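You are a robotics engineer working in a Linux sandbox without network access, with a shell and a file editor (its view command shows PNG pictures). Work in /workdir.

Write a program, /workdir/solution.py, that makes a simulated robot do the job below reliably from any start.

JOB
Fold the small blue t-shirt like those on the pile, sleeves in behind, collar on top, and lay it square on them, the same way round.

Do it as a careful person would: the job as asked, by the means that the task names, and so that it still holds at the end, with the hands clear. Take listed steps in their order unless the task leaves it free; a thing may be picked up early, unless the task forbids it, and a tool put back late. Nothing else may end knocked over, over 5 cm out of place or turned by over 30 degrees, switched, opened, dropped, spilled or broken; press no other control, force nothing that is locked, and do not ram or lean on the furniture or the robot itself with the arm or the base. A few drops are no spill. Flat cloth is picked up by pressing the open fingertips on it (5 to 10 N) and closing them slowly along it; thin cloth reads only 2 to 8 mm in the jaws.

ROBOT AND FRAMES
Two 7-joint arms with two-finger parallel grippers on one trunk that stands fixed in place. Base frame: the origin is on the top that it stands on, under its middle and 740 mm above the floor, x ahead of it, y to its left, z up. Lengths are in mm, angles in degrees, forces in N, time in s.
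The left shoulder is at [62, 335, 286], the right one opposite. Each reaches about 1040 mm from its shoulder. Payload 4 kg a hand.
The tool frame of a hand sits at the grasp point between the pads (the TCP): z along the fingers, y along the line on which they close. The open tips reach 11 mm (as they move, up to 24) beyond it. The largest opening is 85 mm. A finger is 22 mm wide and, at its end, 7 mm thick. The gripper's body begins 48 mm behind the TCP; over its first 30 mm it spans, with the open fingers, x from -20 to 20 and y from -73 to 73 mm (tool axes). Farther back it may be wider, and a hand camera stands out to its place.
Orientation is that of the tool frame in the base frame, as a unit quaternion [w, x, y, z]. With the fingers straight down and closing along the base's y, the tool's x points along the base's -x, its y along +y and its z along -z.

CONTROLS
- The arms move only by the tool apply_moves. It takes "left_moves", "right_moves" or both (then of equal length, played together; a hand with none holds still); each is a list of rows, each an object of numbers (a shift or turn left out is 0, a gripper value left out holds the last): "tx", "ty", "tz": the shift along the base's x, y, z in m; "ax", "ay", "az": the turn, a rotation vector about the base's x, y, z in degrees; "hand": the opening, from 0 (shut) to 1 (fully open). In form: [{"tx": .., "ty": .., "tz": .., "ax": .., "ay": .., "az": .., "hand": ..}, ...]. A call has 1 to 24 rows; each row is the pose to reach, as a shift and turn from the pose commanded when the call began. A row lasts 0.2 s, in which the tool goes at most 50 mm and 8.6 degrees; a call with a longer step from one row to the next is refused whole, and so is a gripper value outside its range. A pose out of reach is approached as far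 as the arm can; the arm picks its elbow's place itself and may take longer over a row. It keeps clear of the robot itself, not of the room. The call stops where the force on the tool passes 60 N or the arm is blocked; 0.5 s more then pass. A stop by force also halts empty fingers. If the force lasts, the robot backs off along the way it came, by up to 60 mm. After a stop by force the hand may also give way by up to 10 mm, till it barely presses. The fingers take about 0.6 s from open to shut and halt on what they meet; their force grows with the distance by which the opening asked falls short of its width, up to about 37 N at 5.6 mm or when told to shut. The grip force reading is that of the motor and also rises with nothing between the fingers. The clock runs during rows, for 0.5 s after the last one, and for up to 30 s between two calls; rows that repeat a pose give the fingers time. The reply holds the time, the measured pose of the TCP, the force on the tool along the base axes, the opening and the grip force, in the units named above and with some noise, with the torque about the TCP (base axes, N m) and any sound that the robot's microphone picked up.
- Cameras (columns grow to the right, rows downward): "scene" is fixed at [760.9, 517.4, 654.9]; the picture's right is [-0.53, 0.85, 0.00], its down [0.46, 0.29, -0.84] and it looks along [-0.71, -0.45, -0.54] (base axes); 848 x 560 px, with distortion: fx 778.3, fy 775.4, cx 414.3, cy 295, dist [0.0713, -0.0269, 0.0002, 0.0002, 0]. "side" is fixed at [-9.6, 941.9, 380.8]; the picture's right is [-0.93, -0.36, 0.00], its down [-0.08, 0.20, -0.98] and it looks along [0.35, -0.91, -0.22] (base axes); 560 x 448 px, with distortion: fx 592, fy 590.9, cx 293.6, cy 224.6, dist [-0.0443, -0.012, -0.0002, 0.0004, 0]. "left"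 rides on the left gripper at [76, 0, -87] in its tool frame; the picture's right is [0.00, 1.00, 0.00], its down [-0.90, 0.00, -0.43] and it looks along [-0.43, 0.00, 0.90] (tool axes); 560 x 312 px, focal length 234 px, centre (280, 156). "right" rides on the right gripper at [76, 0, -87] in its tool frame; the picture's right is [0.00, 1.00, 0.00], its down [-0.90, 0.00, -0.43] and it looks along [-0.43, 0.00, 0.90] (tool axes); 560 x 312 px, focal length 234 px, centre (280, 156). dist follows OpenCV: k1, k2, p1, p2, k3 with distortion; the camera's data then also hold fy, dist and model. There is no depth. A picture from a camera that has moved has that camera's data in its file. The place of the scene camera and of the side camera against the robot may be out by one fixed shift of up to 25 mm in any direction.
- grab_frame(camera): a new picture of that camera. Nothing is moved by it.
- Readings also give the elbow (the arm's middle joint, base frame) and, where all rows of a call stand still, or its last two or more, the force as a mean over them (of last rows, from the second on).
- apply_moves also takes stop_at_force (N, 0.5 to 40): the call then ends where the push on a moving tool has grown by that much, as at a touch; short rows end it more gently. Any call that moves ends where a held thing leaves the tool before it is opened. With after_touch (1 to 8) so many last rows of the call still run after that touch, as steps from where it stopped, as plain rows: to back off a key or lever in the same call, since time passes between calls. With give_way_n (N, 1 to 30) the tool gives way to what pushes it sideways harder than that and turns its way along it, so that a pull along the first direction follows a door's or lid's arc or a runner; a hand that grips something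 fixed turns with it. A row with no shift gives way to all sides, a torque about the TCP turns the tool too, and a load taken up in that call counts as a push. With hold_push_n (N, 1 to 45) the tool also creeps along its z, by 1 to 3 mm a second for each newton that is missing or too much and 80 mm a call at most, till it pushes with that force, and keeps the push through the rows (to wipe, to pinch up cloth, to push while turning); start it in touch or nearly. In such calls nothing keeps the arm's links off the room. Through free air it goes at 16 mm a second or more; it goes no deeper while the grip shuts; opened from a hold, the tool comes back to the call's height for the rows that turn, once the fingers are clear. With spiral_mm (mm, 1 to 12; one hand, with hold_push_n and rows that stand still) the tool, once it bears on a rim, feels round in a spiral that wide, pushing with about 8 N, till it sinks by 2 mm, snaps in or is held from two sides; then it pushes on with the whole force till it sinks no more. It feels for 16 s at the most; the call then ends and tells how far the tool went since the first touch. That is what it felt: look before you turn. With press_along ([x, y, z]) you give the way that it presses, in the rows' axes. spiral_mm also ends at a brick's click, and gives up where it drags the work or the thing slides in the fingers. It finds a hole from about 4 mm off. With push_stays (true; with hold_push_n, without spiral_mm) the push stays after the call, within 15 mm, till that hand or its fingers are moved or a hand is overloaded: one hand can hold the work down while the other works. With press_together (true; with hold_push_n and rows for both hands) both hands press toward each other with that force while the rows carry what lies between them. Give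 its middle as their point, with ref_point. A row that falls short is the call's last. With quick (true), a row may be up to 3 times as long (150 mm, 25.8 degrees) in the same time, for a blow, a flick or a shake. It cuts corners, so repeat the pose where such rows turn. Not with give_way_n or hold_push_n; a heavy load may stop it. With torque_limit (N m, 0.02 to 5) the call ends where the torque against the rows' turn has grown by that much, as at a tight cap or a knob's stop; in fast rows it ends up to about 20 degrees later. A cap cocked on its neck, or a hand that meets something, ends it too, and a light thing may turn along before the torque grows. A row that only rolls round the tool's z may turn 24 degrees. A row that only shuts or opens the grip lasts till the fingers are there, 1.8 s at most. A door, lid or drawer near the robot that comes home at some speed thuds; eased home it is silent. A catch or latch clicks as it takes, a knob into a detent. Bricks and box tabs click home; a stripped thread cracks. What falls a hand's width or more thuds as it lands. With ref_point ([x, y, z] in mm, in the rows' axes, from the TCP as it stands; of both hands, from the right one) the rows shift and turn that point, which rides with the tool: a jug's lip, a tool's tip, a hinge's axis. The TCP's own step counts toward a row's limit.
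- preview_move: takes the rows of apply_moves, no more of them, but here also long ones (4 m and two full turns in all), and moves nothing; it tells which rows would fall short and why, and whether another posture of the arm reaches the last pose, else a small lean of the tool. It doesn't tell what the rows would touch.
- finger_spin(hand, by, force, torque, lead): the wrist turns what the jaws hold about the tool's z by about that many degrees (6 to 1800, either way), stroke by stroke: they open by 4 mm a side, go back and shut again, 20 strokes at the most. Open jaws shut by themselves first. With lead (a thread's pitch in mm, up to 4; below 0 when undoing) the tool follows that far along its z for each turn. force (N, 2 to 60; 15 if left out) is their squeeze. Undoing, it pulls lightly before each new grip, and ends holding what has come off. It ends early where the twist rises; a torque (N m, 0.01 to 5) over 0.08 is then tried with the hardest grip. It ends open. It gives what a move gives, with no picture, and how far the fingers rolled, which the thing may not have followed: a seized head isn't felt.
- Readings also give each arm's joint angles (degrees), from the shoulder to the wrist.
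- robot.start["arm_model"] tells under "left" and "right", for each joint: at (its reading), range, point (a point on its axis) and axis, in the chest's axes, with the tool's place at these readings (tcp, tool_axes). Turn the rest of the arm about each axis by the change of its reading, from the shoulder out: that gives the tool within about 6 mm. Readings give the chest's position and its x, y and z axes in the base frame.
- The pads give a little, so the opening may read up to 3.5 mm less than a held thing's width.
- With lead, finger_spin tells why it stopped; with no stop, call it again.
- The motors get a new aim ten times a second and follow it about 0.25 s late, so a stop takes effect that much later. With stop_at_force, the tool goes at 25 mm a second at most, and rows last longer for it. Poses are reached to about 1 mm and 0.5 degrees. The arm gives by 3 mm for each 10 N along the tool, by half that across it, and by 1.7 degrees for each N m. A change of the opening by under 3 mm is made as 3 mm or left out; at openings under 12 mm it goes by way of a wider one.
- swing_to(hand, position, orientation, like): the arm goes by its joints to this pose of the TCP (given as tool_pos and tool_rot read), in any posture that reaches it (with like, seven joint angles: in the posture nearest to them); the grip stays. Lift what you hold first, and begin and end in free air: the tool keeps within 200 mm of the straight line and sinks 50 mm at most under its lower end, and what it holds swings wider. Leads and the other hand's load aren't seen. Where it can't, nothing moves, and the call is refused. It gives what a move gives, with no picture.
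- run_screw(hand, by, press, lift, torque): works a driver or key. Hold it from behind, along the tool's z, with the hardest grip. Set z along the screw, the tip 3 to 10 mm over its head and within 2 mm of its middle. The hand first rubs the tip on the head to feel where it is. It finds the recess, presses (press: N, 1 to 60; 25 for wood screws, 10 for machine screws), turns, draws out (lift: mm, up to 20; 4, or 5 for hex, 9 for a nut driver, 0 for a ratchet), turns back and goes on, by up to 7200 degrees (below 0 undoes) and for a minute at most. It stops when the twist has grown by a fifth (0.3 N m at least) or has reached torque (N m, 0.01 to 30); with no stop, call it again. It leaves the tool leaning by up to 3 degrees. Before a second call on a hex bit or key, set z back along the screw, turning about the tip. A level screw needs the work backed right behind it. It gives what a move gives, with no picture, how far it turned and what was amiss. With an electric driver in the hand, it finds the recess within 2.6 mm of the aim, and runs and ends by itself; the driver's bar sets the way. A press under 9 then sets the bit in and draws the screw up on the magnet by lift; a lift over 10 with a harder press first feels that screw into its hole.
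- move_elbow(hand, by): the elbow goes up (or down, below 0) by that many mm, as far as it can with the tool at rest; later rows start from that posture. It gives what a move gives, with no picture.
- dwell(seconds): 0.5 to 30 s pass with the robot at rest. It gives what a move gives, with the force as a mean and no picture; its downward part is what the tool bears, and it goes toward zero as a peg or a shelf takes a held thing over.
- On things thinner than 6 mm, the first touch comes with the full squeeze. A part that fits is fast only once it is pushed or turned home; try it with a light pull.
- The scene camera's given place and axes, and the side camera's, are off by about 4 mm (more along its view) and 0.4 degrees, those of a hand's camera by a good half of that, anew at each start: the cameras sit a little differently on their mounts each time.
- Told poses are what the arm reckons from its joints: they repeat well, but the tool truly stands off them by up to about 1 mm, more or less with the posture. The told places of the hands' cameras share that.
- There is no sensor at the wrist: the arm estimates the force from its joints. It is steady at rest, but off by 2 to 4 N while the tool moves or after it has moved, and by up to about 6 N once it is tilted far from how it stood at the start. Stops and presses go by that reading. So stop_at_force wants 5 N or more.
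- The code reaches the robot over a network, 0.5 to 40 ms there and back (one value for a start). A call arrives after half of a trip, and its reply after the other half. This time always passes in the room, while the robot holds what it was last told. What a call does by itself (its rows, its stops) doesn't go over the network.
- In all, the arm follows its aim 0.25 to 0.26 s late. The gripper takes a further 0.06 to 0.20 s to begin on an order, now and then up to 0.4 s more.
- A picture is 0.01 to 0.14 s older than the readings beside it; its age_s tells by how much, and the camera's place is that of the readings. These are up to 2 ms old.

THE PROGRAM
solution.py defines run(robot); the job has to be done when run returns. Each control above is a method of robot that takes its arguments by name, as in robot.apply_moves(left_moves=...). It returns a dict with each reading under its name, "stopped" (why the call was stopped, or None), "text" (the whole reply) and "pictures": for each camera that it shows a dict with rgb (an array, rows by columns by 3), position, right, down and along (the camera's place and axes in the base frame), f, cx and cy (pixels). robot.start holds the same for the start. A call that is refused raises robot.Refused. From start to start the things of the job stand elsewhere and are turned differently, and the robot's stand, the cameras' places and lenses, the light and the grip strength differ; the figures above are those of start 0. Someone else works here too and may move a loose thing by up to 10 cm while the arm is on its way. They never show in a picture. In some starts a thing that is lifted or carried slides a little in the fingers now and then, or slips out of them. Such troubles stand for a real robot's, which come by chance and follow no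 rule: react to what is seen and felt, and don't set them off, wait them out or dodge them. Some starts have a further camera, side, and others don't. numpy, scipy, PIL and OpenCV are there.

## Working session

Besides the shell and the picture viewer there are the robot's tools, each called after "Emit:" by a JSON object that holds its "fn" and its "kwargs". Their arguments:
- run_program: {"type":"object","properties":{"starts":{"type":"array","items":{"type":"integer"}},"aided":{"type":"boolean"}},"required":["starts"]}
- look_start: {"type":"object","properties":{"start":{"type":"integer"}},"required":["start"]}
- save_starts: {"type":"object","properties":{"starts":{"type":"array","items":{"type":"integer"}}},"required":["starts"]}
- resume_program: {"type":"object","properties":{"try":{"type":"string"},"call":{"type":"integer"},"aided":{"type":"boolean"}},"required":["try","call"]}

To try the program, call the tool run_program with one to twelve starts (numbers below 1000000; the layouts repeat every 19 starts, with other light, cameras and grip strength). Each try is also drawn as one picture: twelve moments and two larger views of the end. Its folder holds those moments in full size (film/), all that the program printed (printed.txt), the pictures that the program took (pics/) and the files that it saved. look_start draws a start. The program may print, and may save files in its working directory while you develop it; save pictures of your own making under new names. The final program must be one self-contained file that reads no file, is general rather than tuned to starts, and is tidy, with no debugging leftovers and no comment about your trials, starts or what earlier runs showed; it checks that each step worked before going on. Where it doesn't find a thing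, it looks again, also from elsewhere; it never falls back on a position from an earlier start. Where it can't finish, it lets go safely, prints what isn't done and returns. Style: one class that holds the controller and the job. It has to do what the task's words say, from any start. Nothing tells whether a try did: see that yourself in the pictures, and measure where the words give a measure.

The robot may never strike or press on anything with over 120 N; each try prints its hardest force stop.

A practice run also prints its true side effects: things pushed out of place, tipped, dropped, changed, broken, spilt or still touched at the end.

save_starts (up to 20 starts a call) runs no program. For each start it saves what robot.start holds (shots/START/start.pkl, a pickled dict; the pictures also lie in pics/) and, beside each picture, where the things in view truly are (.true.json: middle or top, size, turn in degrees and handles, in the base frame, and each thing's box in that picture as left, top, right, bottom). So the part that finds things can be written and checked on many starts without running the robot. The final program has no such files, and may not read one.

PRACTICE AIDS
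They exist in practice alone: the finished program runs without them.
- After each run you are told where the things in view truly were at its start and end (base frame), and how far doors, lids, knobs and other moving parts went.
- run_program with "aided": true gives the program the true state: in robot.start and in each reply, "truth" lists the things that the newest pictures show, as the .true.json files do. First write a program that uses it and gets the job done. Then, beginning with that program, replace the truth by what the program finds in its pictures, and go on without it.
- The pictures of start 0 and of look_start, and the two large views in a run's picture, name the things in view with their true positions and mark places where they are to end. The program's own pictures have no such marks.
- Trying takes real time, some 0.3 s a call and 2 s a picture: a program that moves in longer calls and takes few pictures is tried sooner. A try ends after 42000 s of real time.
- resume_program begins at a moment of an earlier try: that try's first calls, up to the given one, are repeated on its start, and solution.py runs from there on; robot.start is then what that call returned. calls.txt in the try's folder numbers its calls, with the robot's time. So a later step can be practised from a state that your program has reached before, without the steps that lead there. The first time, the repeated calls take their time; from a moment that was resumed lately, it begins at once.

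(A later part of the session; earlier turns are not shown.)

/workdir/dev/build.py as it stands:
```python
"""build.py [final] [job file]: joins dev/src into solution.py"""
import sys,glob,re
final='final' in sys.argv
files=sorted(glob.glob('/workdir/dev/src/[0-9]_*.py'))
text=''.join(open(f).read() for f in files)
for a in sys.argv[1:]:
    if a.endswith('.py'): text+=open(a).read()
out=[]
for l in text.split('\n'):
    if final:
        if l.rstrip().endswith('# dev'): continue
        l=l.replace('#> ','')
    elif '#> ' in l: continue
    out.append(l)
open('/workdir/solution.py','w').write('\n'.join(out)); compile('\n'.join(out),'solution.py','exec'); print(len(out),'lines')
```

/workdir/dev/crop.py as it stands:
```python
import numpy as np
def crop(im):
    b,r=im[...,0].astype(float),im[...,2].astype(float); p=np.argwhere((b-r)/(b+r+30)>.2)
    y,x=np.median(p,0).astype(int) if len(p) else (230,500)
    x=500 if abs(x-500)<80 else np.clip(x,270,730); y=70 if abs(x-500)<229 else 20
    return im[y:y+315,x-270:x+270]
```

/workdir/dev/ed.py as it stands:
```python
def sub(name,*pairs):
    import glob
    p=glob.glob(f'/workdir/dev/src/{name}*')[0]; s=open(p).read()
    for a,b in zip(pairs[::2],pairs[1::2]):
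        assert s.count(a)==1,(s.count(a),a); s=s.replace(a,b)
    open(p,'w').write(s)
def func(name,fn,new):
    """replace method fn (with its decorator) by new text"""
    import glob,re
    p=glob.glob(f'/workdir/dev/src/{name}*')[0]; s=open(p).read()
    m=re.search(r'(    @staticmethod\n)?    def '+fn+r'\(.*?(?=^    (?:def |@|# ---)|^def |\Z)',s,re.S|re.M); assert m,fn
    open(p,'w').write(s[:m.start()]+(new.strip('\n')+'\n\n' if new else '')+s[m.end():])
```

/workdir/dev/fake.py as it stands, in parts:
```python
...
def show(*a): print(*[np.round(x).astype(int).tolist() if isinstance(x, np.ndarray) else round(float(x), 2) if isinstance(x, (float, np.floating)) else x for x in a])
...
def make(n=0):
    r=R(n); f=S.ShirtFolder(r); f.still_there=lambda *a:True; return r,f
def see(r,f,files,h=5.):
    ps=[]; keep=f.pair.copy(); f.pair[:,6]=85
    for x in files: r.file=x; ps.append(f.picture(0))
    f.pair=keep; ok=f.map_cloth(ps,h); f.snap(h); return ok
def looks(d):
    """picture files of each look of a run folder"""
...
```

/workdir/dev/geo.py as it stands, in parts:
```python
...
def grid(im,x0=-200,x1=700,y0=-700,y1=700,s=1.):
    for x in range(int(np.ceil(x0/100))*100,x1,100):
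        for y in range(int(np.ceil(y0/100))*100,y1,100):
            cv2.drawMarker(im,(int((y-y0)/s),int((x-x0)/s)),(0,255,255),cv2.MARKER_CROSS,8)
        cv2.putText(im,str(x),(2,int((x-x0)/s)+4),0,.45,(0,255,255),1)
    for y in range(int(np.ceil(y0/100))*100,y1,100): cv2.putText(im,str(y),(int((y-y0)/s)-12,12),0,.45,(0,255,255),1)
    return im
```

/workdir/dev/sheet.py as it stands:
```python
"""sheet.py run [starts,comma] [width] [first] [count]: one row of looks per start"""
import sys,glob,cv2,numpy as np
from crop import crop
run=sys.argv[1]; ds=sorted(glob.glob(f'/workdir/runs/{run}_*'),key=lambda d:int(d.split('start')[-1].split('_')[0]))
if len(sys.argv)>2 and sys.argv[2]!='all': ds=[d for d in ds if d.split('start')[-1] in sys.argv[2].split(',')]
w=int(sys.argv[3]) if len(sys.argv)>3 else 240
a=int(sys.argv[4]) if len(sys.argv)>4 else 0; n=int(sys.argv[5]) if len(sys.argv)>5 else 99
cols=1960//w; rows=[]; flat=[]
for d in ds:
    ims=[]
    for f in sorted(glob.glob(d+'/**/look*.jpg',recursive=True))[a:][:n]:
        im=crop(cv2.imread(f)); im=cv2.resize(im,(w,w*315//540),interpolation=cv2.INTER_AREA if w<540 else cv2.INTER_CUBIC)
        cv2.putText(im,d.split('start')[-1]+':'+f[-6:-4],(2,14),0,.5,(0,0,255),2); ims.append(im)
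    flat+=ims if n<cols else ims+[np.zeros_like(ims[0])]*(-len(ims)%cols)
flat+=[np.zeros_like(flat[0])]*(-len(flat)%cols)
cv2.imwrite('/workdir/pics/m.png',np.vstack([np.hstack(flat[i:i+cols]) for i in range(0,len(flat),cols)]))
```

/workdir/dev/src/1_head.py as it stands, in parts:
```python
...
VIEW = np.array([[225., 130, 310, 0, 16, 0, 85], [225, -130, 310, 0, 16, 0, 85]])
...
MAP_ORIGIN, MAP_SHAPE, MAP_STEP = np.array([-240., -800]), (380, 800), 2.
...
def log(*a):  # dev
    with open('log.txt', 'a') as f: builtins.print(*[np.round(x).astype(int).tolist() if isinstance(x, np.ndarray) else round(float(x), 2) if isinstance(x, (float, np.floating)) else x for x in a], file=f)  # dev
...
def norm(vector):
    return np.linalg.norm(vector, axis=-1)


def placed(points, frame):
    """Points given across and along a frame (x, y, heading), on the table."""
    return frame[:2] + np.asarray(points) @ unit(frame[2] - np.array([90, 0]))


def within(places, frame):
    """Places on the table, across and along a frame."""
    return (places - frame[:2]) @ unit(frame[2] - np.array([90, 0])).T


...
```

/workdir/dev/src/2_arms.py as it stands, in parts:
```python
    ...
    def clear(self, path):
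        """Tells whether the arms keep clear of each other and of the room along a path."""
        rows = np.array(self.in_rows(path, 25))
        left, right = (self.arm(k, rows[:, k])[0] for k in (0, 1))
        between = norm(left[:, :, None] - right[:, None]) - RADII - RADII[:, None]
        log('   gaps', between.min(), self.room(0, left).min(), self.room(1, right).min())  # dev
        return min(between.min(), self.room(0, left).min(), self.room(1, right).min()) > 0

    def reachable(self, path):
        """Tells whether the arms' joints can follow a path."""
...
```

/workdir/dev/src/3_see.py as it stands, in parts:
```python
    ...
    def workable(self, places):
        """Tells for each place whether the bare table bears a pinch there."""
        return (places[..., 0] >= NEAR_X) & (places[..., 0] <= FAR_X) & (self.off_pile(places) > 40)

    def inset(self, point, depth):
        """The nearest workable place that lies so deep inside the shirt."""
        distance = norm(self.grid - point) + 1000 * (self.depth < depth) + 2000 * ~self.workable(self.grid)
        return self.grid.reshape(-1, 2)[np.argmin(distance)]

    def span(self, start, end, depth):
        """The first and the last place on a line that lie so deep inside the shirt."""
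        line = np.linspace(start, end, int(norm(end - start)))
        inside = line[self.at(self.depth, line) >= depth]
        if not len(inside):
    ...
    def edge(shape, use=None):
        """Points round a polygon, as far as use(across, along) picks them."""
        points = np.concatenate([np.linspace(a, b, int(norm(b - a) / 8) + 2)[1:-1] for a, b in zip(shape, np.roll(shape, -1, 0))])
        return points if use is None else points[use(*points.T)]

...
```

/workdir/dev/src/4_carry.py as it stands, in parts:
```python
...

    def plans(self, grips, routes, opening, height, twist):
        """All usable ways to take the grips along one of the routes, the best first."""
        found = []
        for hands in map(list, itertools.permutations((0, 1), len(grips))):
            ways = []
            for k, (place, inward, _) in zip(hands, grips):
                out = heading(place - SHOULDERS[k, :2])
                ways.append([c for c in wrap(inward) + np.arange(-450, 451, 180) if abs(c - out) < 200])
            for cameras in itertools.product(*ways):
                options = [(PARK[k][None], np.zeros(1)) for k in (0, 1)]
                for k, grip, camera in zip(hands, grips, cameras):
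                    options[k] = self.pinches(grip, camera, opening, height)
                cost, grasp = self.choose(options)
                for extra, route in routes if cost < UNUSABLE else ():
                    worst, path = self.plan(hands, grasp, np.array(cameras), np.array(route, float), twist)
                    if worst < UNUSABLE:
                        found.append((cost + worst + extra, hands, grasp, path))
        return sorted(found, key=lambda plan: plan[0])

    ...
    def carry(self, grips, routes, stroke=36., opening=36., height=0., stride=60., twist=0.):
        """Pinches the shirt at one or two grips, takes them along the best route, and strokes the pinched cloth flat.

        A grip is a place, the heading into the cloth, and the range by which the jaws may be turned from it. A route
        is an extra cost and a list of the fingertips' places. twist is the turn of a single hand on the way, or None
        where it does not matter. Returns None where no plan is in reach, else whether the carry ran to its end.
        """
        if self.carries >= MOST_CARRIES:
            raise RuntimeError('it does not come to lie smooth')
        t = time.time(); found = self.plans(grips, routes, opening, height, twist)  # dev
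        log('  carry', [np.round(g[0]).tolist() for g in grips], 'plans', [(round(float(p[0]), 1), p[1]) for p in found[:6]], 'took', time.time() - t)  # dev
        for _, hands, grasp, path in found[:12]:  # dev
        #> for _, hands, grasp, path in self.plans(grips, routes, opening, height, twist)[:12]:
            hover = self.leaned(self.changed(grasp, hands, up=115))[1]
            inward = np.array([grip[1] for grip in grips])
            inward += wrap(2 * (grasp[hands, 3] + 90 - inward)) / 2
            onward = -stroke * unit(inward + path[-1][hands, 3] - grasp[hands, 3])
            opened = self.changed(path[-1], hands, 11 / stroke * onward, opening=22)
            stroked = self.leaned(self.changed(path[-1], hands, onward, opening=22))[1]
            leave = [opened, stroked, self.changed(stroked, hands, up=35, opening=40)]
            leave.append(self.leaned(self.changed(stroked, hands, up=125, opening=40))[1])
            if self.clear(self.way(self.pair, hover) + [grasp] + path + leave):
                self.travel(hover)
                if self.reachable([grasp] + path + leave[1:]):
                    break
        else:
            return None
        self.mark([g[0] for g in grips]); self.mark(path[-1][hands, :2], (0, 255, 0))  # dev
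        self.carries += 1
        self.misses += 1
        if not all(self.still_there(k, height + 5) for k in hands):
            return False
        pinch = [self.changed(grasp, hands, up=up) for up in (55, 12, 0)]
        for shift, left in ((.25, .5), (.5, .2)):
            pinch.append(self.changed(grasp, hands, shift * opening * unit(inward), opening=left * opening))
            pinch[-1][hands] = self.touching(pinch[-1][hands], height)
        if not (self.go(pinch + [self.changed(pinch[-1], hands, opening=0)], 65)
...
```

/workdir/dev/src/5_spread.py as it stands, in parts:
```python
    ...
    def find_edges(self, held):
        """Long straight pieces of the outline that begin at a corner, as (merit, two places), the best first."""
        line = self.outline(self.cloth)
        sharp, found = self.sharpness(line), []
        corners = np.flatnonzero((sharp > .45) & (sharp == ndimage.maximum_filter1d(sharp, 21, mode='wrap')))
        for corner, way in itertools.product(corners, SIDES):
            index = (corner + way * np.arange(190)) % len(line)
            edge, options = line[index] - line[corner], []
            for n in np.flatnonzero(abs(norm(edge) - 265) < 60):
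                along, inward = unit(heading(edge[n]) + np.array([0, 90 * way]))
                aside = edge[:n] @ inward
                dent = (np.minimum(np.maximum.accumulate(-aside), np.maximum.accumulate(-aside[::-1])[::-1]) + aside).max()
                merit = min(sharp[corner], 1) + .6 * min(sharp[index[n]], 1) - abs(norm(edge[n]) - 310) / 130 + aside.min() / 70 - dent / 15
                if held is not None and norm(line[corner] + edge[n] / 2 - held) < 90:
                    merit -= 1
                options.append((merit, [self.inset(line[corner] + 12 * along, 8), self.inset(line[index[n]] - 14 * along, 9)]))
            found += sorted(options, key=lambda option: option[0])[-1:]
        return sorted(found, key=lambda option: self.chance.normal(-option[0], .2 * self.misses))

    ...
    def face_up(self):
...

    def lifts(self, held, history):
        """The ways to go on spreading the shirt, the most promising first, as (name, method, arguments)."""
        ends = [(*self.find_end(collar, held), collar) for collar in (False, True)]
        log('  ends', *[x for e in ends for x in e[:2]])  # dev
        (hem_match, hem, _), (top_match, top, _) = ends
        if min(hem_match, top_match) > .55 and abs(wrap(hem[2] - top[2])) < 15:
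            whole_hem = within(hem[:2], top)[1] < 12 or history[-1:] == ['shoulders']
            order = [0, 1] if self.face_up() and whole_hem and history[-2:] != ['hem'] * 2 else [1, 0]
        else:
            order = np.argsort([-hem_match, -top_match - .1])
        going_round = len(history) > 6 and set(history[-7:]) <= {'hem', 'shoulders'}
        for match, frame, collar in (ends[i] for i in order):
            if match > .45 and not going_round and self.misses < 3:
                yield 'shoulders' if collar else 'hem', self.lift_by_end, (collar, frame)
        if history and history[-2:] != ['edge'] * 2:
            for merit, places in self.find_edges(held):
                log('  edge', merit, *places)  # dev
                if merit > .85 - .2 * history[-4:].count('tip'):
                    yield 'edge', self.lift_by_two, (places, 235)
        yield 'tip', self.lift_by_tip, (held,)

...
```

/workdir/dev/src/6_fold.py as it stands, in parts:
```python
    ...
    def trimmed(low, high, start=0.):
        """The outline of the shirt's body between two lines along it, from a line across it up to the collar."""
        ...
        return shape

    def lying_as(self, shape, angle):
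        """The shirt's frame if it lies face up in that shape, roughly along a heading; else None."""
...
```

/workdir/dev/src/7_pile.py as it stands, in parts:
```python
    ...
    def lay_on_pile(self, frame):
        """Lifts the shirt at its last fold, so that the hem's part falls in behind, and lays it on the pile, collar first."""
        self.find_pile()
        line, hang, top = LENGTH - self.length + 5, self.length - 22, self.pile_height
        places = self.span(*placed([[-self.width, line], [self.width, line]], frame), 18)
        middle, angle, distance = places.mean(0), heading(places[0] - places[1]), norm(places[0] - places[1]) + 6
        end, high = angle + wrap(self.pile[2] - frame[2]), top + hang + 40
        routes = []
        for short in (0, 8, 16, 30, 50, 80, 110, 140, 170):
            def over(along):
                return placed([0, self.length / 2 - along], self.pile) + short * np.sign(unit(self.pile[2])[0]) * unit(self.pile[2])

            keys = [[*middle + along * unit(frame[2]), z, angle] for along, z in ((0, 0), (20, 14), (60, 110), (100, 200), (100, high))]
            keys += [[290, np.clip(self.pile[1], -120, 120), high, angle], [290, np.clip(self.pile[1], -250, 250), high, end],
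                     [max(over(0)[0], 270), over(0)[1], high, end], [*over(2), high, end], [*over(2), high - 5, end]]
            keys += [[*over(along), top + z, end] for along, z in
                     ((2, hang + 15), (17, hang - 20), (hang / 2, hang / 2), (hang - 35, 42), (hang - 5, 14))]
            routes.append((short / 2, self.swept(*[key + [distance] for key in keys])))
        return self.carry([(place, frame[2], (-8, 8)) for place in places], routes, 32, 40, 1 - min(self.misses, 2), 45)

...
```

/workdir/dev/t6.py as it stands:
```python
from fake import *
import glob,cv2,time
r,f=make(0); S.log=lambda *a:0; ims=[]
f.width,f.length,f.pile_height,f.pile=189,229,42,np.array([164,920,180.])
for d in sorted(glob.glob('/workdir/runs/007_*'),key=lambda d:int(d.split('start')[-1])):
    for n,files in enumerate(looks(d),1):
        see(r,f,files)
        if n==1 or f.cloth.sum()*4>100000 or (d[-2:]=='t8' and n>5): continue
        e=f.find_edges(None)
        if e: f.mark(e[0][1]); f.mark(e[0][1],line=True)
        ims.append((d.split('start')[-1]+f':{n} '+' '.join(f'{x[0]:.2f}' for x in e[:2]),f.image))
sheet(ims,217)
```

View /workdir/pics/m.png

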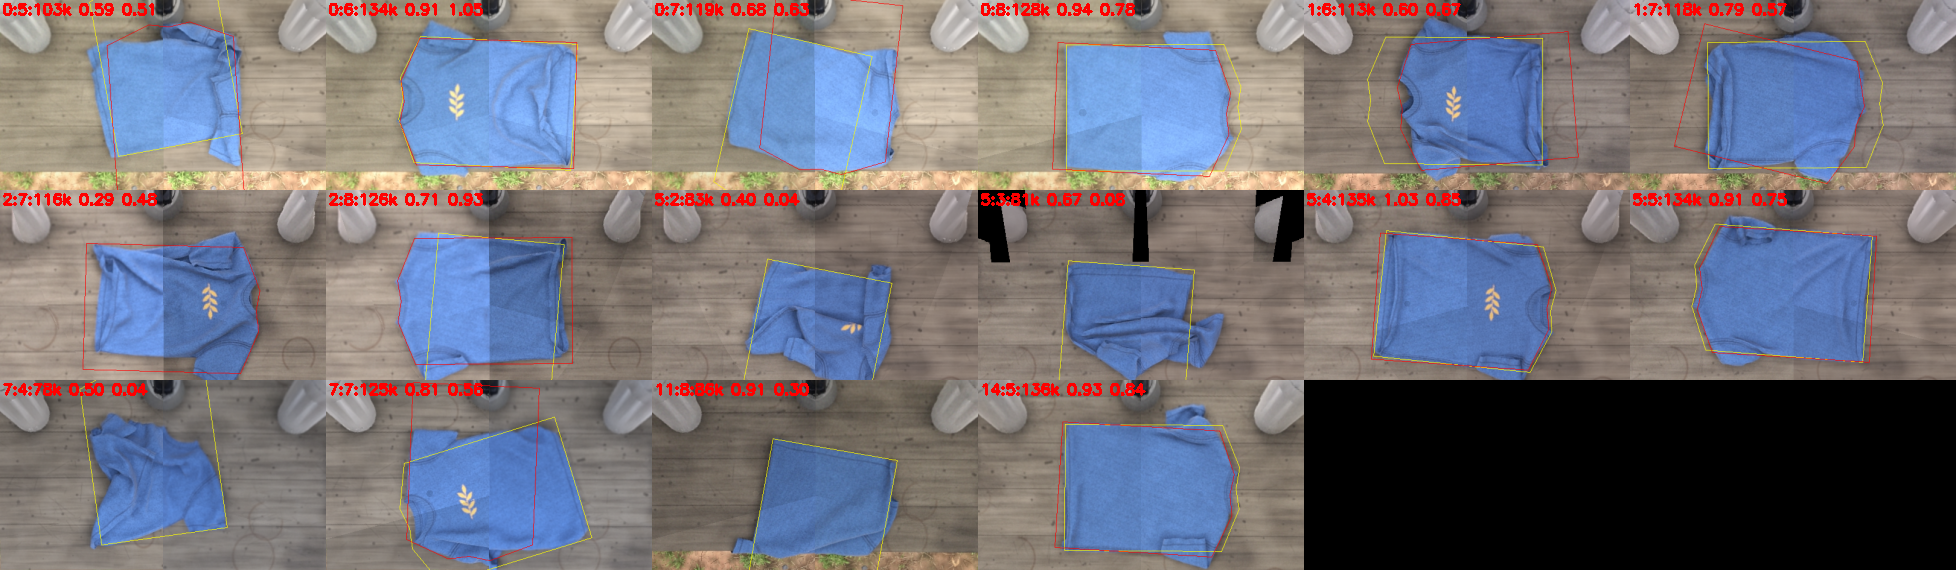

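```bash
kill -- -$(cat /tmp/bash_jobs.1000/007485383b78/pid); cd /workdir/dev; python3 - <<'E'
from ed import *
func('3','inset','''
    def inset(self, point, depth):
        """The nearest workable place that lies so deep inside the shirt."""
        places = self.grid[self.depth >= depth]
        places = places[self.workable(places)]
        if not len(places):
            raise RuntimeError('the shirt lies out of reach')
        return places[np.argmin(norm(places - point))]
''')
sub('5',"""                options.append((merit, [self.inset(line[corner] + 12 * along, 8), self.inset(line[index[n]] - 14 * along, 9)]))
            found += sorted(options, key=lambda option: option[0])[-1:]
""","""                options.append((merit, [line[corner] + 12 * along, line[index[n]] - 14 * along]))
            if options:
                merit, places = max(options, key=lambda option: option[0])
                found.append((merit, [self.inset(place, 8) for place in places]))
""")
E
python3 build.py; timeout 500 python3 t6.py
```

```text
953 lines
```

View /workdir/pics/m.png

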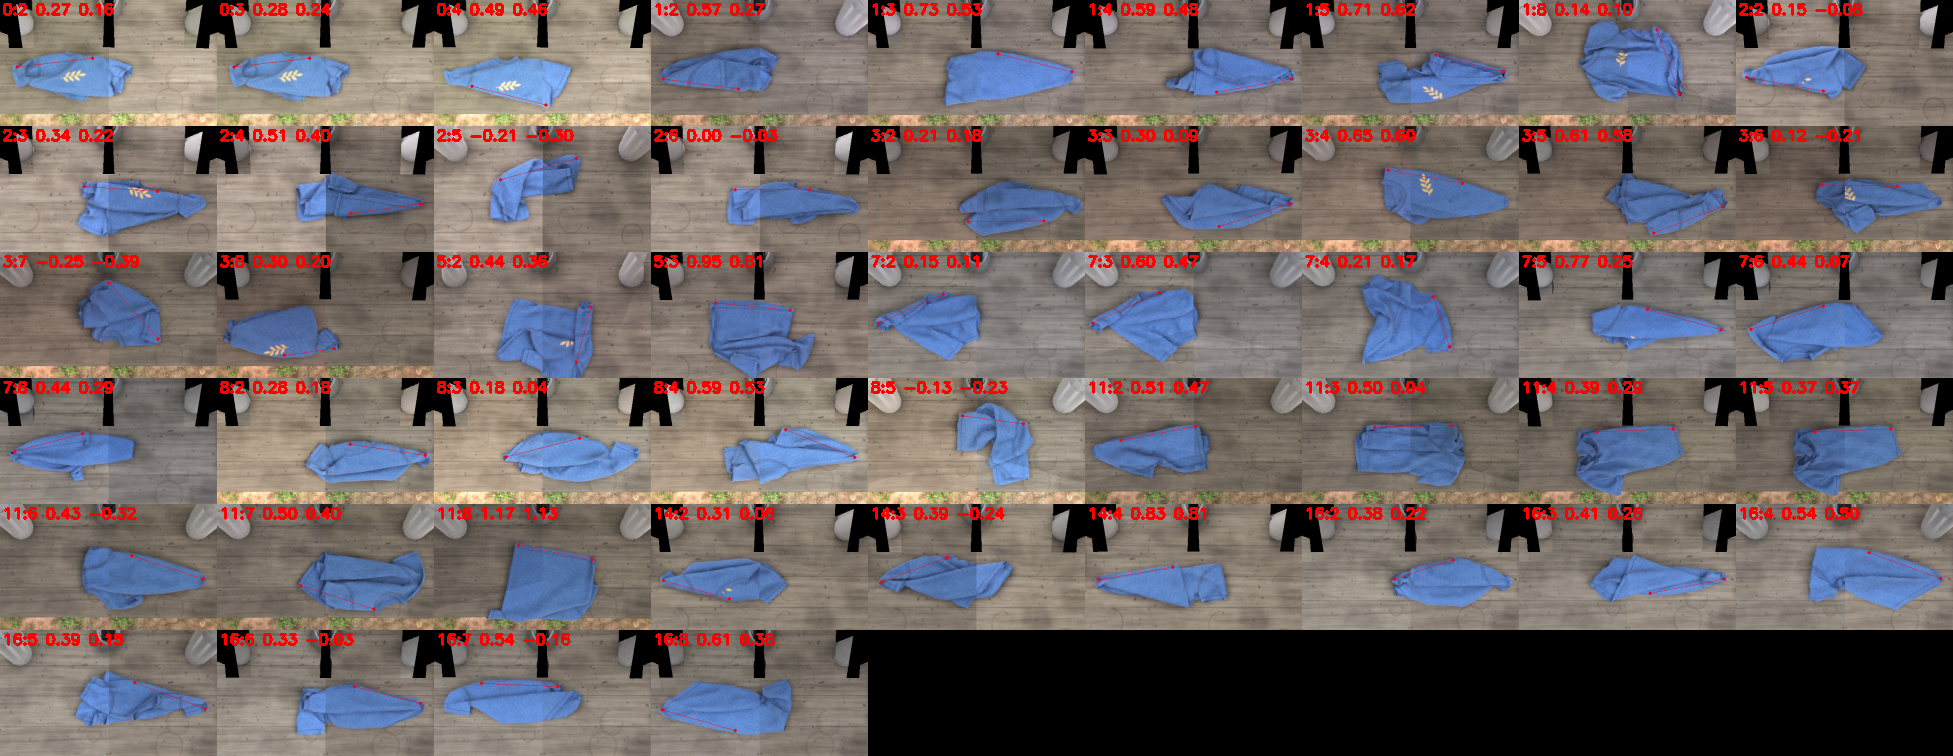

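```bash
cd /workdir/dev; python3 - <<'E'
from ed import *
sub('5',"""                if held is not None and norm(line[corner] + edge[n] / 2 - held) < 90:
                    merit -= 1
""","""                if held is not None:
                    merit += .15 * (norm(line[corner] - held) < 80) - (norm(line[corner] + edge[n] / 2 - held) < 80)
""","if merit > .85 - .2 * history[-4:].count('tip'):","if merit > .75 - .13 * history[-4:].count('tip') - .3 * (self.cloth.sum() * MAP_STEP ** 2 > 80000):")
E
python3 build.py; cat > t3.py <<'E'
from fake import *
import cv2,time
r,f=make(0); f.report=lambda n:0; f.mark=lambda *a,**k:0; f.find_pile=lambda:0; S.log=lambda *a:0
f.width,f.length,f.pile_height=189,229,42
def fake_cloth(shape,frame):
    m=np.zeros(S.MAP_SHAPE,np.uint8); cv2.fillPoly(m,[((S.placed(shape,frame)-S.MAP_ORIGIN)/2).round().astype(np.int32)[:,::-1]],1); f.cloth=m>0; f.depth=2*S.ndimage.distance_transform_edt(f.cloth)
def carry(grips,routes,stroke,opening,height,stride,twist=0):
    t=time.time(); p=f.plans(grips,routes,opening,height,twist); out=[]
    for q in p[:4]:
        f.pair=q[2]; out.append((round(q[0]),round(S.within(q[3][-1][:,:2].mean(0),f.pile)[1]),bool(f.clear(q[3]))))
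    if p and len(sys.argv)>1:
        for x in [p[0][2]]+p[0][3]: show(x)
    return out,round(time.time()-t)
f.carry=carry
for pile in ([164,520,180],[214,520,180],[136,-520,0],[36,-520,0]):
    for fr in ([260,-180,85],[260,180,-85]):
        f.pile=np.array(pile,float); fr=np.array(fr,float); fake_cloth(f.trimmed(-85,85,128),fr)
        if len(sys.argv)>1 and sys.argv[1]!=f'{pile[0]}{fr[2]:+.0f}': continue
        print(pile,fr,f.lay_on_pile(fr))
E
timeout 550 python3 t3.py
```

```text
953 lines
[164, 520, 180] [ 260. -180.   85.] ([(16, -104, True), (18, -96, True), (22, -118, True), (29, -104, True)], 9)
[164, 520, 180] [260. 180. -85.] ([(27, -104, True), (29, -96, True), (31, -118, True), (32, -118, True)], 8)
[214, 520, 180] [ 260. -180.   85.] ([(5, -88, True), (9, -96, True), (13, -104, True), (14, -88, True)], 9)
[214, 520, 180] [260. 180. -85.] ([(12, -88, True), (14, -96, True), (15, -88, True), (17, -104, True)], 9)
[136, -520, 0] [ 260. -180.   85.] ([(7, -88, True), (10, -80, True), (13, -72, True), (20, -58, True)], 9)
[136, -520, 0] [260. 180. -85.] ([(16, -88, True), (19, -80, True), (22, -72, True), (26, -58, True)], 5)
[36, -520, 0] [ 260. -180.   85.] ([(11, -88, False), (15, -80, False), (18, -72, False), (27, -58, False)], 8)
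[36, -520, 0] [260. 180. -85.] ([(70, 22, True), (80, 52, True), (93, 82, True)], 5)
```

```bash
cd /workdir/dev; python3 - <<'E'
from ed import *
sub('7',"routes.append((short / 2,","routes.append((short,")
sub('4',"in found[:12]:","in found:","height, twist)[:12]:","height, twist):",
"""                if self.reachable([grasp] + path + leave[1:]):
                    break
""","""                if self.reachable([grasp] + path + leave[1:]):
                    break
                refusals += 1
                if refusals > 8:
                    return None
""","        t = time.time(); found","        refusals = 0\n        t = time.time(); found")
E
python3 build.py; python3 t3.py 164+85
```

```text
957 lines
[[342, 27, 2, -5, -12, 1, 40], [214, 39, 2, 3, 12, 1, 40]]
[[352, 46, 16, -5, -10, 1, 0], [208, 58, 16, -5, 10, 1, 0]]
[[355, 86, 111, -5, -9, 0, 0], [211, 98, 112, -5, 9, 0, 0]]
[[359, 126, 201, -5, -9, 0, 0], [215, 138, 201, -5, 9, 0, 0]]
[[359, 126, 291, -5, -9, 0, 0], [215, 138, 291, -5, 9, 0, 0]]
[[362, 114, 290, -5, -8, 0, 0], [218, 126, 291, -5, 13, 0, 0]]
[[358, 176, 290, 19, -5, 0, 0], [222, 129, 292, 19, 18, 0, 0]]
[[343, 234, 289, 43, -3, 0, 0], [237, 136, 293, 43, 21, 0, 0]]
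[[319, 284, 290, 67, -7, 0, 0], [261, 151, 292, 67, 21, 0, 0]]
[[290, 322, 290, 90, -10, 0, 0], [290, 178, 291, 90, 20, 0, 0]]
[[283, 412, 291, 90, -10, -5, 0], [283, 268, 291, 90, 15, 5, 0]]
[[277, 502, 290, 90, -4, -2, 0], [277, 358, 292, 90, 12, 12, 0]]
[[270, 592, 290, 90, 3, 4, 0], [270, 448, 295, 90, 16, 26, 0]]
[[165, 592, 289, 90, 1, 2, 0], [165, 448, 295, 90, -4, 31, 0]]
[[60, 592, 290, 90, -5, 6, 0], [59, 448, 298, 90, -46, 28, 0]]
[[60, 592, 285, 90, -4, 5, 0], [59, 448, 294, 90, -61, 30, 0]]
[[60, 592, 265, 90, -4, 5, 0], [59, 448, 274, 90, -58, 28, 0]]
[[75, 592, 230, 90, -3, 3, 0], [74, 448, 239, 90, -59, 29, 0]]
[[118, 592, 187, 90, -2, 2, 0], [118, 448, 196, 90, -38, 26, 0]]
[[161, 592, 145, 90, -1, 1, 0], [161, 448, 151, 90, -17, 20, 0]]
[[230, 592, 84, 90, 0, 1, 0], [230, 448, 88, 90, -8, 19, 0]]
[[260, 592, 57, 90, 0, -5, 0], [260, 448, 59, 90, 0, 18, 0]]
[164, 520, 180] [ 260. -180.   85.] ([(22, -96, True), (24, -104, True), (33, -96, True), (37, -118, True)], 9)
```

```bash
cd /workdir/dev; cat > t7.py <<'E'
from fake import *
import glob,cv2,time
r,f=make(0); f.report=lambda n:0
S.log=lambda *a: show(*a) if str(a[0]).startswith(('  carry','  ends','  lying','  LET')) else 0
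f.width,f.length,f.pile_height,f.pile=189,229,42,np.array([164,520,180.]); f.reachable=lambda p:True
def travel(g): f.pair=g.copy()
f.travel=travel; f.go=lambda p,s=0:(p and travel(p[-1])) or True; f.holding=lambda:[k for k in (0,1) if f.pair[k,6]==0]
for d,n in (('007_start0',1),('007_start0',6),('007_start1',3),('007_start2',8),('007_start11',8),('007_start7',7),('014_start14',1)):
    see(r,f,looks('/workdir/runs/'+d)[n-1]); f.pair=S.VIEW.copy(); print('==',d,n); t=time.time()
    if f.face_up(): print(f.lying_as(S.BODY,90*np.sign(f.grid[f.motif].mean(0)[1]-f.grid[f.cloth].mean(0)[1])))
    for name,lift,a in f.lifts(None,['tip','tip'] if n>1 else []):
        done=lift(*a); print(name,done,round(time.time()-t))
        if done is not None: break
h=189/2-7
for d,n,sh in (('014_start14',2,f.trimmed(-h,157)),('014_start14',3,f.trimmed(-h,h)),('020_start14',2,f.trimmed(-h,h,129))):
    see(r,f,looks('/workdir/runs/'+d)[n-1]); print(f.lying_as(sh,-85))
E
timeout 550 python3 t7.py 2>&1 | cut -c1-200
```

```text
== 007_start0 1
  ends -0.58 [143, 169, 5] -0.88 [562, 276, 190]
  carry [[148.0, 318.0]] plans [(8.7, [1]), (8.8, [1]), (46.7, [0]), (47.0, [0])] took 0.48
tip True 1
== 007_start0 6
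  lying [243, 212, -93] wrong 1.07 1.45 motif [-1, 14] [-12, -1, 0, 0, -2, -1, -1, 0, 0, -7, -11, -2, -2, -1, 0, 0, 2, 0, -1, 3, 0, -3, 2, -1, -3, 2, -2, -6, -9, -13, -14, -13]
None
  ends 0.91 [242, 211, -93] 1.05 [237, 214, 269]
  carry [[108.0, 198.0], [372.0, 192.0]] plans [(1.8, [1, 0]), (2.1, [1, 0]), (3.3, [1, 0]), (3.3, [1, 0]), (5.3, [0, 1]), (5.3, [0, 1])] took 4.56
hem True 5
== 007_start1 3
  ends 0.05 [347, 58, 187] -0.37 [373, 308, 257]
  carry [[244.0, 356.0], [176.0, 80.0]] plans [(4.5, [0, 1]), (4.6, [0, 1]), (5.8, [0, 1]), (6.1, [0, 1]), (8.2, [0, 1]), (8.3, [0, 1])] took 1.24
edge True 2
== 007_start2 8
  ends 0.71 [96, 30, -5] 0.93 [249, 207, 270]
  carry [[112.0, -184.0], [388.0, -182.0]] plans [(0.8, [0, 1]), (0.8, [0, 1]), (4.4, [1, 0]), (4.5, [1, 0]), (4.6, [0, 1]), (4.6, [0, 1])] took 4.53
shoulders True 5
== 007_start11 8
  ends 0.91 [147, 50, -10] 0.3 [566, -11, 176]
  carry [[126.0, -90.0], [184.0, 188.0]] plans [(5.7, [1, 0]), (9.6, [1, 0]), (10.0, [1, 0]), (45.7, [1, 0]), (47.1, [1, 0]), (47.6, [1, 0])] took 1.18
hem True 1
== 007_start7 7
  lying [222, 219, -79] wrong 1.86 3.48 motif [-1, 1] [-13, 1, 0, -1, -3, -7, -10, -14, -21, -29, -33, -15, -5, -6, -3, -1, 2, -2, -6, -6, -5, -11, -7, -5, -19, -17, -10, -5, -1, 1, -2, -14]
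None
  ends 0.81 [216, 209, -73] 0.56 [-13, -32, 358]
  carry [[108.0, 148.0], [342.0, 236.0]] plans [(1.5, [1, 0]), (1.7, [1, 0]), (2.1, [1, 0]), (2.1, [1, 0]), (2.4, [0, 1]), (2.4, [0, 1])] took 2.48
hem True 3
Traceback (most recent call last):
  File "/workdir/dev/t7.py", line 9, in <module>
    see(r,f,looks('/workdir/runs/'+d)[n-1]); f.pair=S.VIEW.copy(); print('==',d,n); t=time.time()
            ~~~~~~~~~~~~~~~~~~~~~~~~~^^^^^
IndexError: list index out of range
```

Emit:
{"fn": "run_program", "kwargs": {"starts": [0,1,2,3,4,5,6,7,8,9,11,16], "aided": true}}

```text
start 0: the program ran to its end; ended at 555 s after 245 calls; force stops 0; side effects: none; picture: runs/021_start0/film.png
truly, at the start (base frame, mm): small blue t-shirt middle [222.0, 213.0, 26.0], its own corners (two of the hem, then the upper outer ends) [[206.0, 223.0, 1.0], [229.0, 160.0, 1.0], [244.0, 121.0, 5.0], [170.0, 297.0, 1.0]], the middle of its top edge [202.0, 100.0, 1.0], 24% lying open; folded old t-shirt middle [164.0, 520.0, 31.0], turned 91.0 degrees; folded old t-shirt middle [165.0, 528.0, 10.0], turned 89.0 degrees
truly, at the end (base frame, mm): small blue t-shirt middle [293.0, -32.0, 10.0], its own corners (two of the hem, then the upper outer ends) [[98.0, 32.0, 6.0], [88.0, -78.0, 2.0], [372.0, -62.0, 13.0], [390.0, 128.0, 15.0]], the middle of its top edge [382.0, -67.0, 8.0], 66% lying open
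The shirt is not folded on the pile: it does not come to lie smooth.

start 1: the program ran to its end; ended at 600 s after 262 calls; force stops 0; side effects: none; picture: runs/021_start1/film.png
truly, at the start (base frame, mm): small blue t-shirt middle [170.0, 176.0, 26.0], its own corners (two of the hem, then the upper outer ends) [[151.0, 180.0, 1.0], [193.0, 128.0, 1.0], [220.0, 95.0, 5.0], [94.0, 239.0, 1.0]], the middle of its top edge [186.0, 62.0, 1.0], 24% lying open; folded old t-shirt middle [164.0, 520.0, 31.0], turned 91.0 degrees; folded old t-shirt middle [165.0, 528.0, 10.0], turned 89.0 degrees
truly, at the end (base frame, mm): small blue t-shirt middle [259.0, -77.0, 16.0], its own corners (two of the hem, then the upper outer ends) [[298.0, -320.0, 2.0], [240.0, -175.0, 4.0], [313.0, 96.0, 13.0], [237.0, 16.0, 36.0]], the middle of its top edge [210.0, 41.0, 7.0], 43% lying open
The fold did not come out neatly: beginning again.
The shirt is not folded on the pile: it does not come to lie smooth.

start 2: the program ran to its end; ended at 600 s after 256 calls; force stops 0; side effects: none; picture: runs/021_start2/film.png
truly, at the start (base frame, mm): small blue t-shirt middle [-19.0, -183.0, 26.0], its own corners (two of the hem, then the upper outer ends) [[0.0, -183.0, 1.0], [-53.0, -142.0, 1.0], [-87.0, -117.0, 5.0], [70.0, -226.0, 1.0]], the middle of its top edge [-63.0, -77.0, 1.0], 24% lying open; folded old t-shirt middle [36.0, -520.0, 31.0], turned -89.0 degrees; folded old t-shirt middle [35.0, -528.0, 10.0], turned -91.0 degrees
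truly, at the end (base frame, mm): small blue t-shirt middle [254.0, -8.0, 6.0], its own corners (two of the hem, then the upper outer ends) [[364.0, 190.0, 32.0], [92.0, 165.0, 20.0], [78.0, -165.0, 12.0], [399.0, -95.0, 1.0]], the middle of its top edge [273.0, -195.0, 3.0], 84% lying open
The fold did not come out neatly: beginning again.
The shirt is not folded on the pile: it does not come to lie smooth.

start 3: the program ran to its end; ended at 592 s after 256 calls; force stops 0; side effects: none; picture: runs/021_start3/film.png
truly, at the start (base frame, mm): small blue t-shirt middle [250.0, 113.0, 26.0], its own corners (two of the hem, then the upper outer ends) [[234.0, 124.0, 1.0], [253.0, 60.0, 1.0], [266.0, 20.0, 5.0], [204.0, 201.0, 1.0]], the middle of its top edge [222.0, 2.0, 1.0], 24% lying open; folded old t-shirt middle [164.0, 520.0, 31.0], turned 91.0 degrees; folded old t-shirt middle [164.0, 528.0, 10.0], turned 89.0 degrees
truly, at the end (base frame, mm): small blue t-shirt middle [279.0, 48.0, 13.0], its own corners (two of the hem, then the upper outer ends) [[296.0, 113.0, 24.0], [147.0, 126.0, 16.0], [207.0, -76.0, 1.0], [353.0, -49.0, 38.0]], the middle of its top edge [357.0, -44.0, 6.0], 53% lying open
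The fold did not come out neatly: beginning again.
The shirt is not folded on the pile: it does not come to lie smooth.

start 4: the program ran to its end; ended at 534 s after 252 calls; force stops 0; side effects: none; picture: runs/021_start4/film.png
truly, at the start (base frame, mm): small blue t-shirt middle [261.0, 206.0, 26.0], its own corners (two of the hem, then the upper outer ends) [[242.0, 210.0, 1.0], [284.0, 158.0, 1.0], [310.0, 125.0, 5.0], [185.0, 270.0, 1.0]], the middle of its top edge [277.0, 92.0, 1.0], 23% lying open; folded old t-shirt middle [164.0, 520.0, 31.0], turned 91.0 degrees; folded old t-shirt middle [165.0, 528.0, 10.0], turned 89.0 degrees
truly, at the end (base frame, mm): small blue t-shirt middle [260.0, 76.0, 14.0], its own corners (two of the hem, then the upper outer ends) [[266.0, 338.0, 2.0], [302.0, 160.0, 4.0], [324.0, -86.0, 1.0], [184.0, 9.0, 13.0]], the middle of its top edge [243.0, -78.0, 15.0], 43% lying open
The fold did not come out neatly: beginning again.
The shirt is not folded on the pile: it does not come to lie smooth.

start 5: the program ran to its end; ended at 577 s after 264 calls; force stops 0; side effects: none; picture: runs/021_start5/film.png
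truly, at the start (base frame, mm): small blue t-shirt middle [124.0, -164.0, 26.0], its own corners (two of the hem, then the upper outer ends) [[139.0, -176.0, 1.0], [122.0, -111.0, 1.0], [110.0, -70.0, 5.0], [168.0, -253.0, 1.0]], the middle of its top edge [154.0, -54.0, 1.0], 24% lying open; folded old t-shirt middle [136.0, -520.0, 31.0], turned -89.0 degrees; folded old t-shirt middle [135.0, -528.0, 10.0], turned -91.0 degrees
truly, at the end (base frame, mm): small blue t-shirt middle [267.0, 146.0, 14.0], its own corners (two of the hem, then the upper outer ends) [[252.0, 14.0, 2.0], [301.0, -47.0, 7.0], [193.0, 153.0, 1.0], [260.0, 138.0, 41.0]], the middle of its top edge [252.0, 299.0, 9.0], 43% lying open
The shirt is not folded on the pile: it does not come to lie smooth.

start 6: the program ran to its end; ended at 520 s after 247 calls; force stops 0; side effects: none; picture: runs/021_start6/film.png
truly, at the start (base frame, mm): small blue t-shirt middle [238.0, 183.0, 26.0], its own corners (two of the hem, then the upper outer ends) [[219.0, 182.0, 1.0], [273.0, 143.0, 1.0], [308.0, 119.0, 5.0], [148.0, 223.0, 1.0]], the middle of its top edge [285.0, 78.0, 1.0], 24% lying open; folded old t-shirt middle [164.0, 520.0, 31.0], turned 91.0 degrees; folded old t-shirt middle [165.0, 528.0, 10.0], turned 89.0 degrees
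truly, at the end (base frame, mm): small blue t-shirt middle [241.0, -49.0, 2.0], its own corners (two of the hem, then the upper outer ends) [[358.0, 180.0, 2.0], [87.0, 161.0, 9.0], [87.0, -184.0, 2.0], [418.0, -137.0, -81.0]], the middle of its top edge [256.0, -246.0, 2.0], 90% lying open
The shirt is not folded on the pile: it does not come to lie smooth.

start 7: the program ran to its end; ended at 548 s after 255 calls; force stops 0; side effects: none; picture: runs/021_start7/film.png
truly, at the start (base frame, mm): small blue t-shirt middle [202.0, 132.0, 26.0], its own corners (two of the hem, then the upper outer ends) [[185.0, 140.0, 1.0], [212.0, 79.0, 1.0], [230.0, 41.0, 5.0], [144.0, 212.0, 1.0]], the middle of its top edge [189.0, 18.0, 1.0], 24% lying open; folded old t-shirt middle [214.0, 520.0, 31.0], turned 91.0 degrees; folded old t-shirt middle [215.0, 528.0, 10.0], turned 89.0 degrees
truly, at the end (base frame, mm): small blue t-shirt middle [256.0, -20.0, 6.0], its own corners (two of the hem, then the upper outer ends) [[447.0, 169.0, 5.0], [159.0, 220.0, 13.0], [72.0, -59.0, 1.0], [419.0, -139.0, 1.0]], the middle of its top edge [221.0, -207.0, 2.0], 89% lying open
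The fold did not come out neatly: beginning again.
The shirt is not folded on the pile: it does not come to lie smooth.

start 8: the program ran to its end; ended at 536 s after 232 calls; force stops 0; side effects: none; picture: runs/021_start8/film.png
truly, at the start (base frame, mm): small blue t-shirt middle [259.0, 125.0, 26.0], its own corners (two of the hem, then the upper outer ends) [[241.0, 130.0, 1.0], [281.0, 76.0, 1.0], [306.0, 43.0, 5.0], [186.0, 191.0, 1.0]], the middle of its top edge [272.0, 11.0, 1.0], 24% lying open; folded old t-shirt middle [164.0, 520.0, 31.0], turned 91.0 degrees; folded old t-shirt middle [165.0, 528.0, 10.0], turned 89.0 degrees
truly, at the end (base frame, mm): small blue t-shirt middle [242.0, 135.0, 14.0], its own corners (two of the hem, then the upper outer ends) [[254.0, -67.0, 5.0], [222.0, -55.0, 5.0], [285.0, 96.0, 3.0], [317.0, 196.0, 5.0]], the middle of its top edge [262.0, 306.0, 20.0], 38% lying open
The shirt is not folded on the pile: it does not come to lie smooth.

start 9: the program ran to its end; ended at 571 s after 259 calls; force stops 0; side effects: none; picture: runs/021_start9/film.png
truly, at the start (base frame, mm): small blue t-shirt middle [234.0, 135.0, 26.0], its own corners (two of the hem, then the upper outer ends) [[217.0, 145.0, 1.0], [241.0, 82.0, 1.0], [256.0, 43.0, 5.0], [181.0, 219.0, 1.0]], the middle of its top edge [215.0, 22.0, 1.0], 24% lying open; folded old t-shirt middle [164.0, 520.0, 31.0], turned 91.0 degrees; folded old t-shirt middle [164.0, 528.0, 10.0], turned 89.0 degrees
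truly, at the end (base frame, mm): small blue t-shirt middle [219.0, -23.0, 8.0], its own corners (two of the hem, then the upper outer ends) [[360.0, 181.0, 6.0], [162.0, 134.0, 19.0], [129.0, -82.0, 2.0], [412.0, -161.0, 10.0]], the middle of its top edge [186.0, -203.0, 2.0], 77% lying open
The fold did not come out neatly: beginning again.
The shirt is not folded on the pile: it does not come to lie smooth.

start 11: the program ran to its end; ended at 559 s after 239 calls; force stops 0; side effects: none; picture: runs/021_start11/film.png
truly, at the start (base frame, mm): small blue t-shirt middle [184.0, 102.0, 26.0], its own corners (two of the hem, then the upper outer ends) [[165.0, 103.0, 1.0], [215.0, 59.0, 1.0], [247.0, 31.0, 5.0], [99.0, 152.0, 1.0]], the middle of its top edge [219.0, -7.0, 1.0], 24% lying open; folded old t-shirt middle [164.0, 520.0, 31.0], turned 91.0 degrees; folded old t-shirt middle [164.0, 528.0, 10.0], turned 89.0 degrees
truly, at the end (base frame, mm): small blue t-shirt middle [246.0, -58.0, 8.0], its own corners (two of the hem, then the upper outer ends) [[336.0, 127.0, 2.0], [100.0, 152.0, 13.0], [36.0, -162.0, 16.0], [417.0, -119.0, -14.0]], the middle of its top edge [258.0, -132.0, 30.0], 73% lying open
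The shirt is not folded on the pile: it does not come to lie smooth.

start 16: the program ran to its end; ended at 573 s after 254 calls; force stops 0; side effects: none; picture: runs/021_start16/film.png
truly, at the start (base frame, mm): small blue t-shirt middle [300.0, 199.0, 26.0], its own corners (two of the hem, then the upper outer ends) [[283.0, 206.0, 1.0], [313.0, 147.0, 1.0], [332.0, 109.0, 5.0], [239.0, 276.0, 1.0]], the middle of its top edge [293.0, 84.0, 1.0], 24% lying open; folded old t-shirt middle [214.0, 520.0, 31.0], turned 91.0 degrees; folded old t-shirt middle [215.0, 528.0, 10.0], turned 89.0 degrees
truly, at the end (base frame, mm): small blue t-shirt middle [279.0, -31.0, 8.0], its own corners (two of the hem, then the upper outer ends) [[118.0, 152.0, 6.0], [354.0, 193.0, 16.0], [374.0, -60.0, 8.0], [173.0, -197.0, 19.0]], the middle of its top edge [332.0, -216.0, 12.0], 80% lying open
The shirt is not folded on the pile: it does not come to lie smooth.
```

```bash
cd /workdir/dev; cat > ops.py <<'E'
"""ops.py run: one line per start: area, op"""
import sys,glob,re
for d in sorted(glob.glob(f'/workdir/runs/{sys.argv[1]}_*'),key=lambda d:int(d.split('start')[-1])):
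    out=[]
    for l in open(d+'/log.txt'):
        w=l.split()
        if l.startswith('LOOK'): out.append(f" {w[1]}:{int(w[3])//1000}{'u' if int(w[5])>500 else ''}")
        if l.startswith('OP'): out.append((w[1][0].upper() if w[1]!='fold' else 'F'+w[2])+('' if w[-1]=='True' else '!' if w[-1]=='False' else '?'))
        if l.startswith('  off'): out.append(f'(off {float(w[1]):.0f})')
        if l.startswith('ONPILE'): out.append('P')
    print(d.split('start')[-1],''.join(out))
E
python3 ops.py 021; python3 sheet.py 021 0,1,2,3,4,5 217
```

```text
0  1:36T 2:73E 3:95H 4:110T 5:64T 6:55T 7:59E 8:84H 9:103uE 10:108uE 11:87uT 12:51uT 13:55E 14:64uT 15:53T 16:60E 17:99u
1  1:36T 2:57T 3:67T 4:59E 5:94H 6:111uH 7:129uS 8:121uH 9:136uF0 10:108uF1 11:79uF2 12:58uF3 13:45uP 14:59uT 15:51T 16:57T 17:53T 18:63
2  1:35T 2:56uT 3:61T 4:61E 5:69T 6:69E 7:97H 8:117uS 9:130uH 10:129uH 11:132uF0 12:105uF1 13:79uF2 14:56u 15:56uT 16:57T 17:64E 18:127u
3  1:35T 2:52T 3:59T 4:55E! 5:56T 6:74E 7:84H 8:122uS 9:136uF0 10:102u 11:103uT 12:60T 13:57T 14:52uT 15:54T 16:61E 17:91S 18:78u
4  1:35T! 2:35T! 3:35T! 4:35T! 5:40E 6:111S 7:99H 8:115H 9:133uF0 10:101u 11:102uT 12:50T 13:54E 14:68uT 15:66E 16:69T 17:64uT 18:63
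5  1:36T 2:62T 3:54E 4:100E 5:105uT 6:64T 7:56E 8:84T 9:55T 10:54E 11:64T 12:52T 13:55uT 14:69T 15:65T 16:54T 17:63
6  1:36T! 2:36T! 3:36T! 4:36T 5:44E 6:73T 7:67uE 8:80uT 9:62uT 10:52T 11:60T 12:45T 13:58E 14:86H 15:121S 16:112uH 17:137u
7  1:36T 2:56T 3:62T 4:60E 5:129S 6:121uH 7:141uF0 8:108uF1 9:80uF2 10:58uF3 11:49uP 12:60uT! 13:59uT 14:38T 15:70uE 16:91uE 17:131uS 18:134u
8  1:35T 2:53T 3:61T 4:79E 5:64E 6:68T 7:53E 8:68E 9:93H 10:99S 11:102H 12:94uH 13:116uH 14:125uS 15:124uH 16:126uT 17:56
9  1:35T 2:54T 3:54E 4:102H 5:117uS 6:132uH 7:133uS 8:138uF0 9:108uF1 10:76uF2 11:57uF3 12:45uP 13:56uT 14:46T 15:62E 16:54T 17:61E 18:117u
11  1:36T 2:61T 3:59E 4:71T 5:48T 6:52E 7:81S 8:97H 9:95H 10:81E 11:78H 12:73T 13:61T 14:71E 15:104uE 16:108S 17:112u
16  1:35T 2:65T 3:48E 4:79uT 5:72E 6:63T 7:90E! 8:46T 9:55T 10:65T 11:68T 12:62T 13:68E 14:85H 15:101uS 16:99uE 17:123
```

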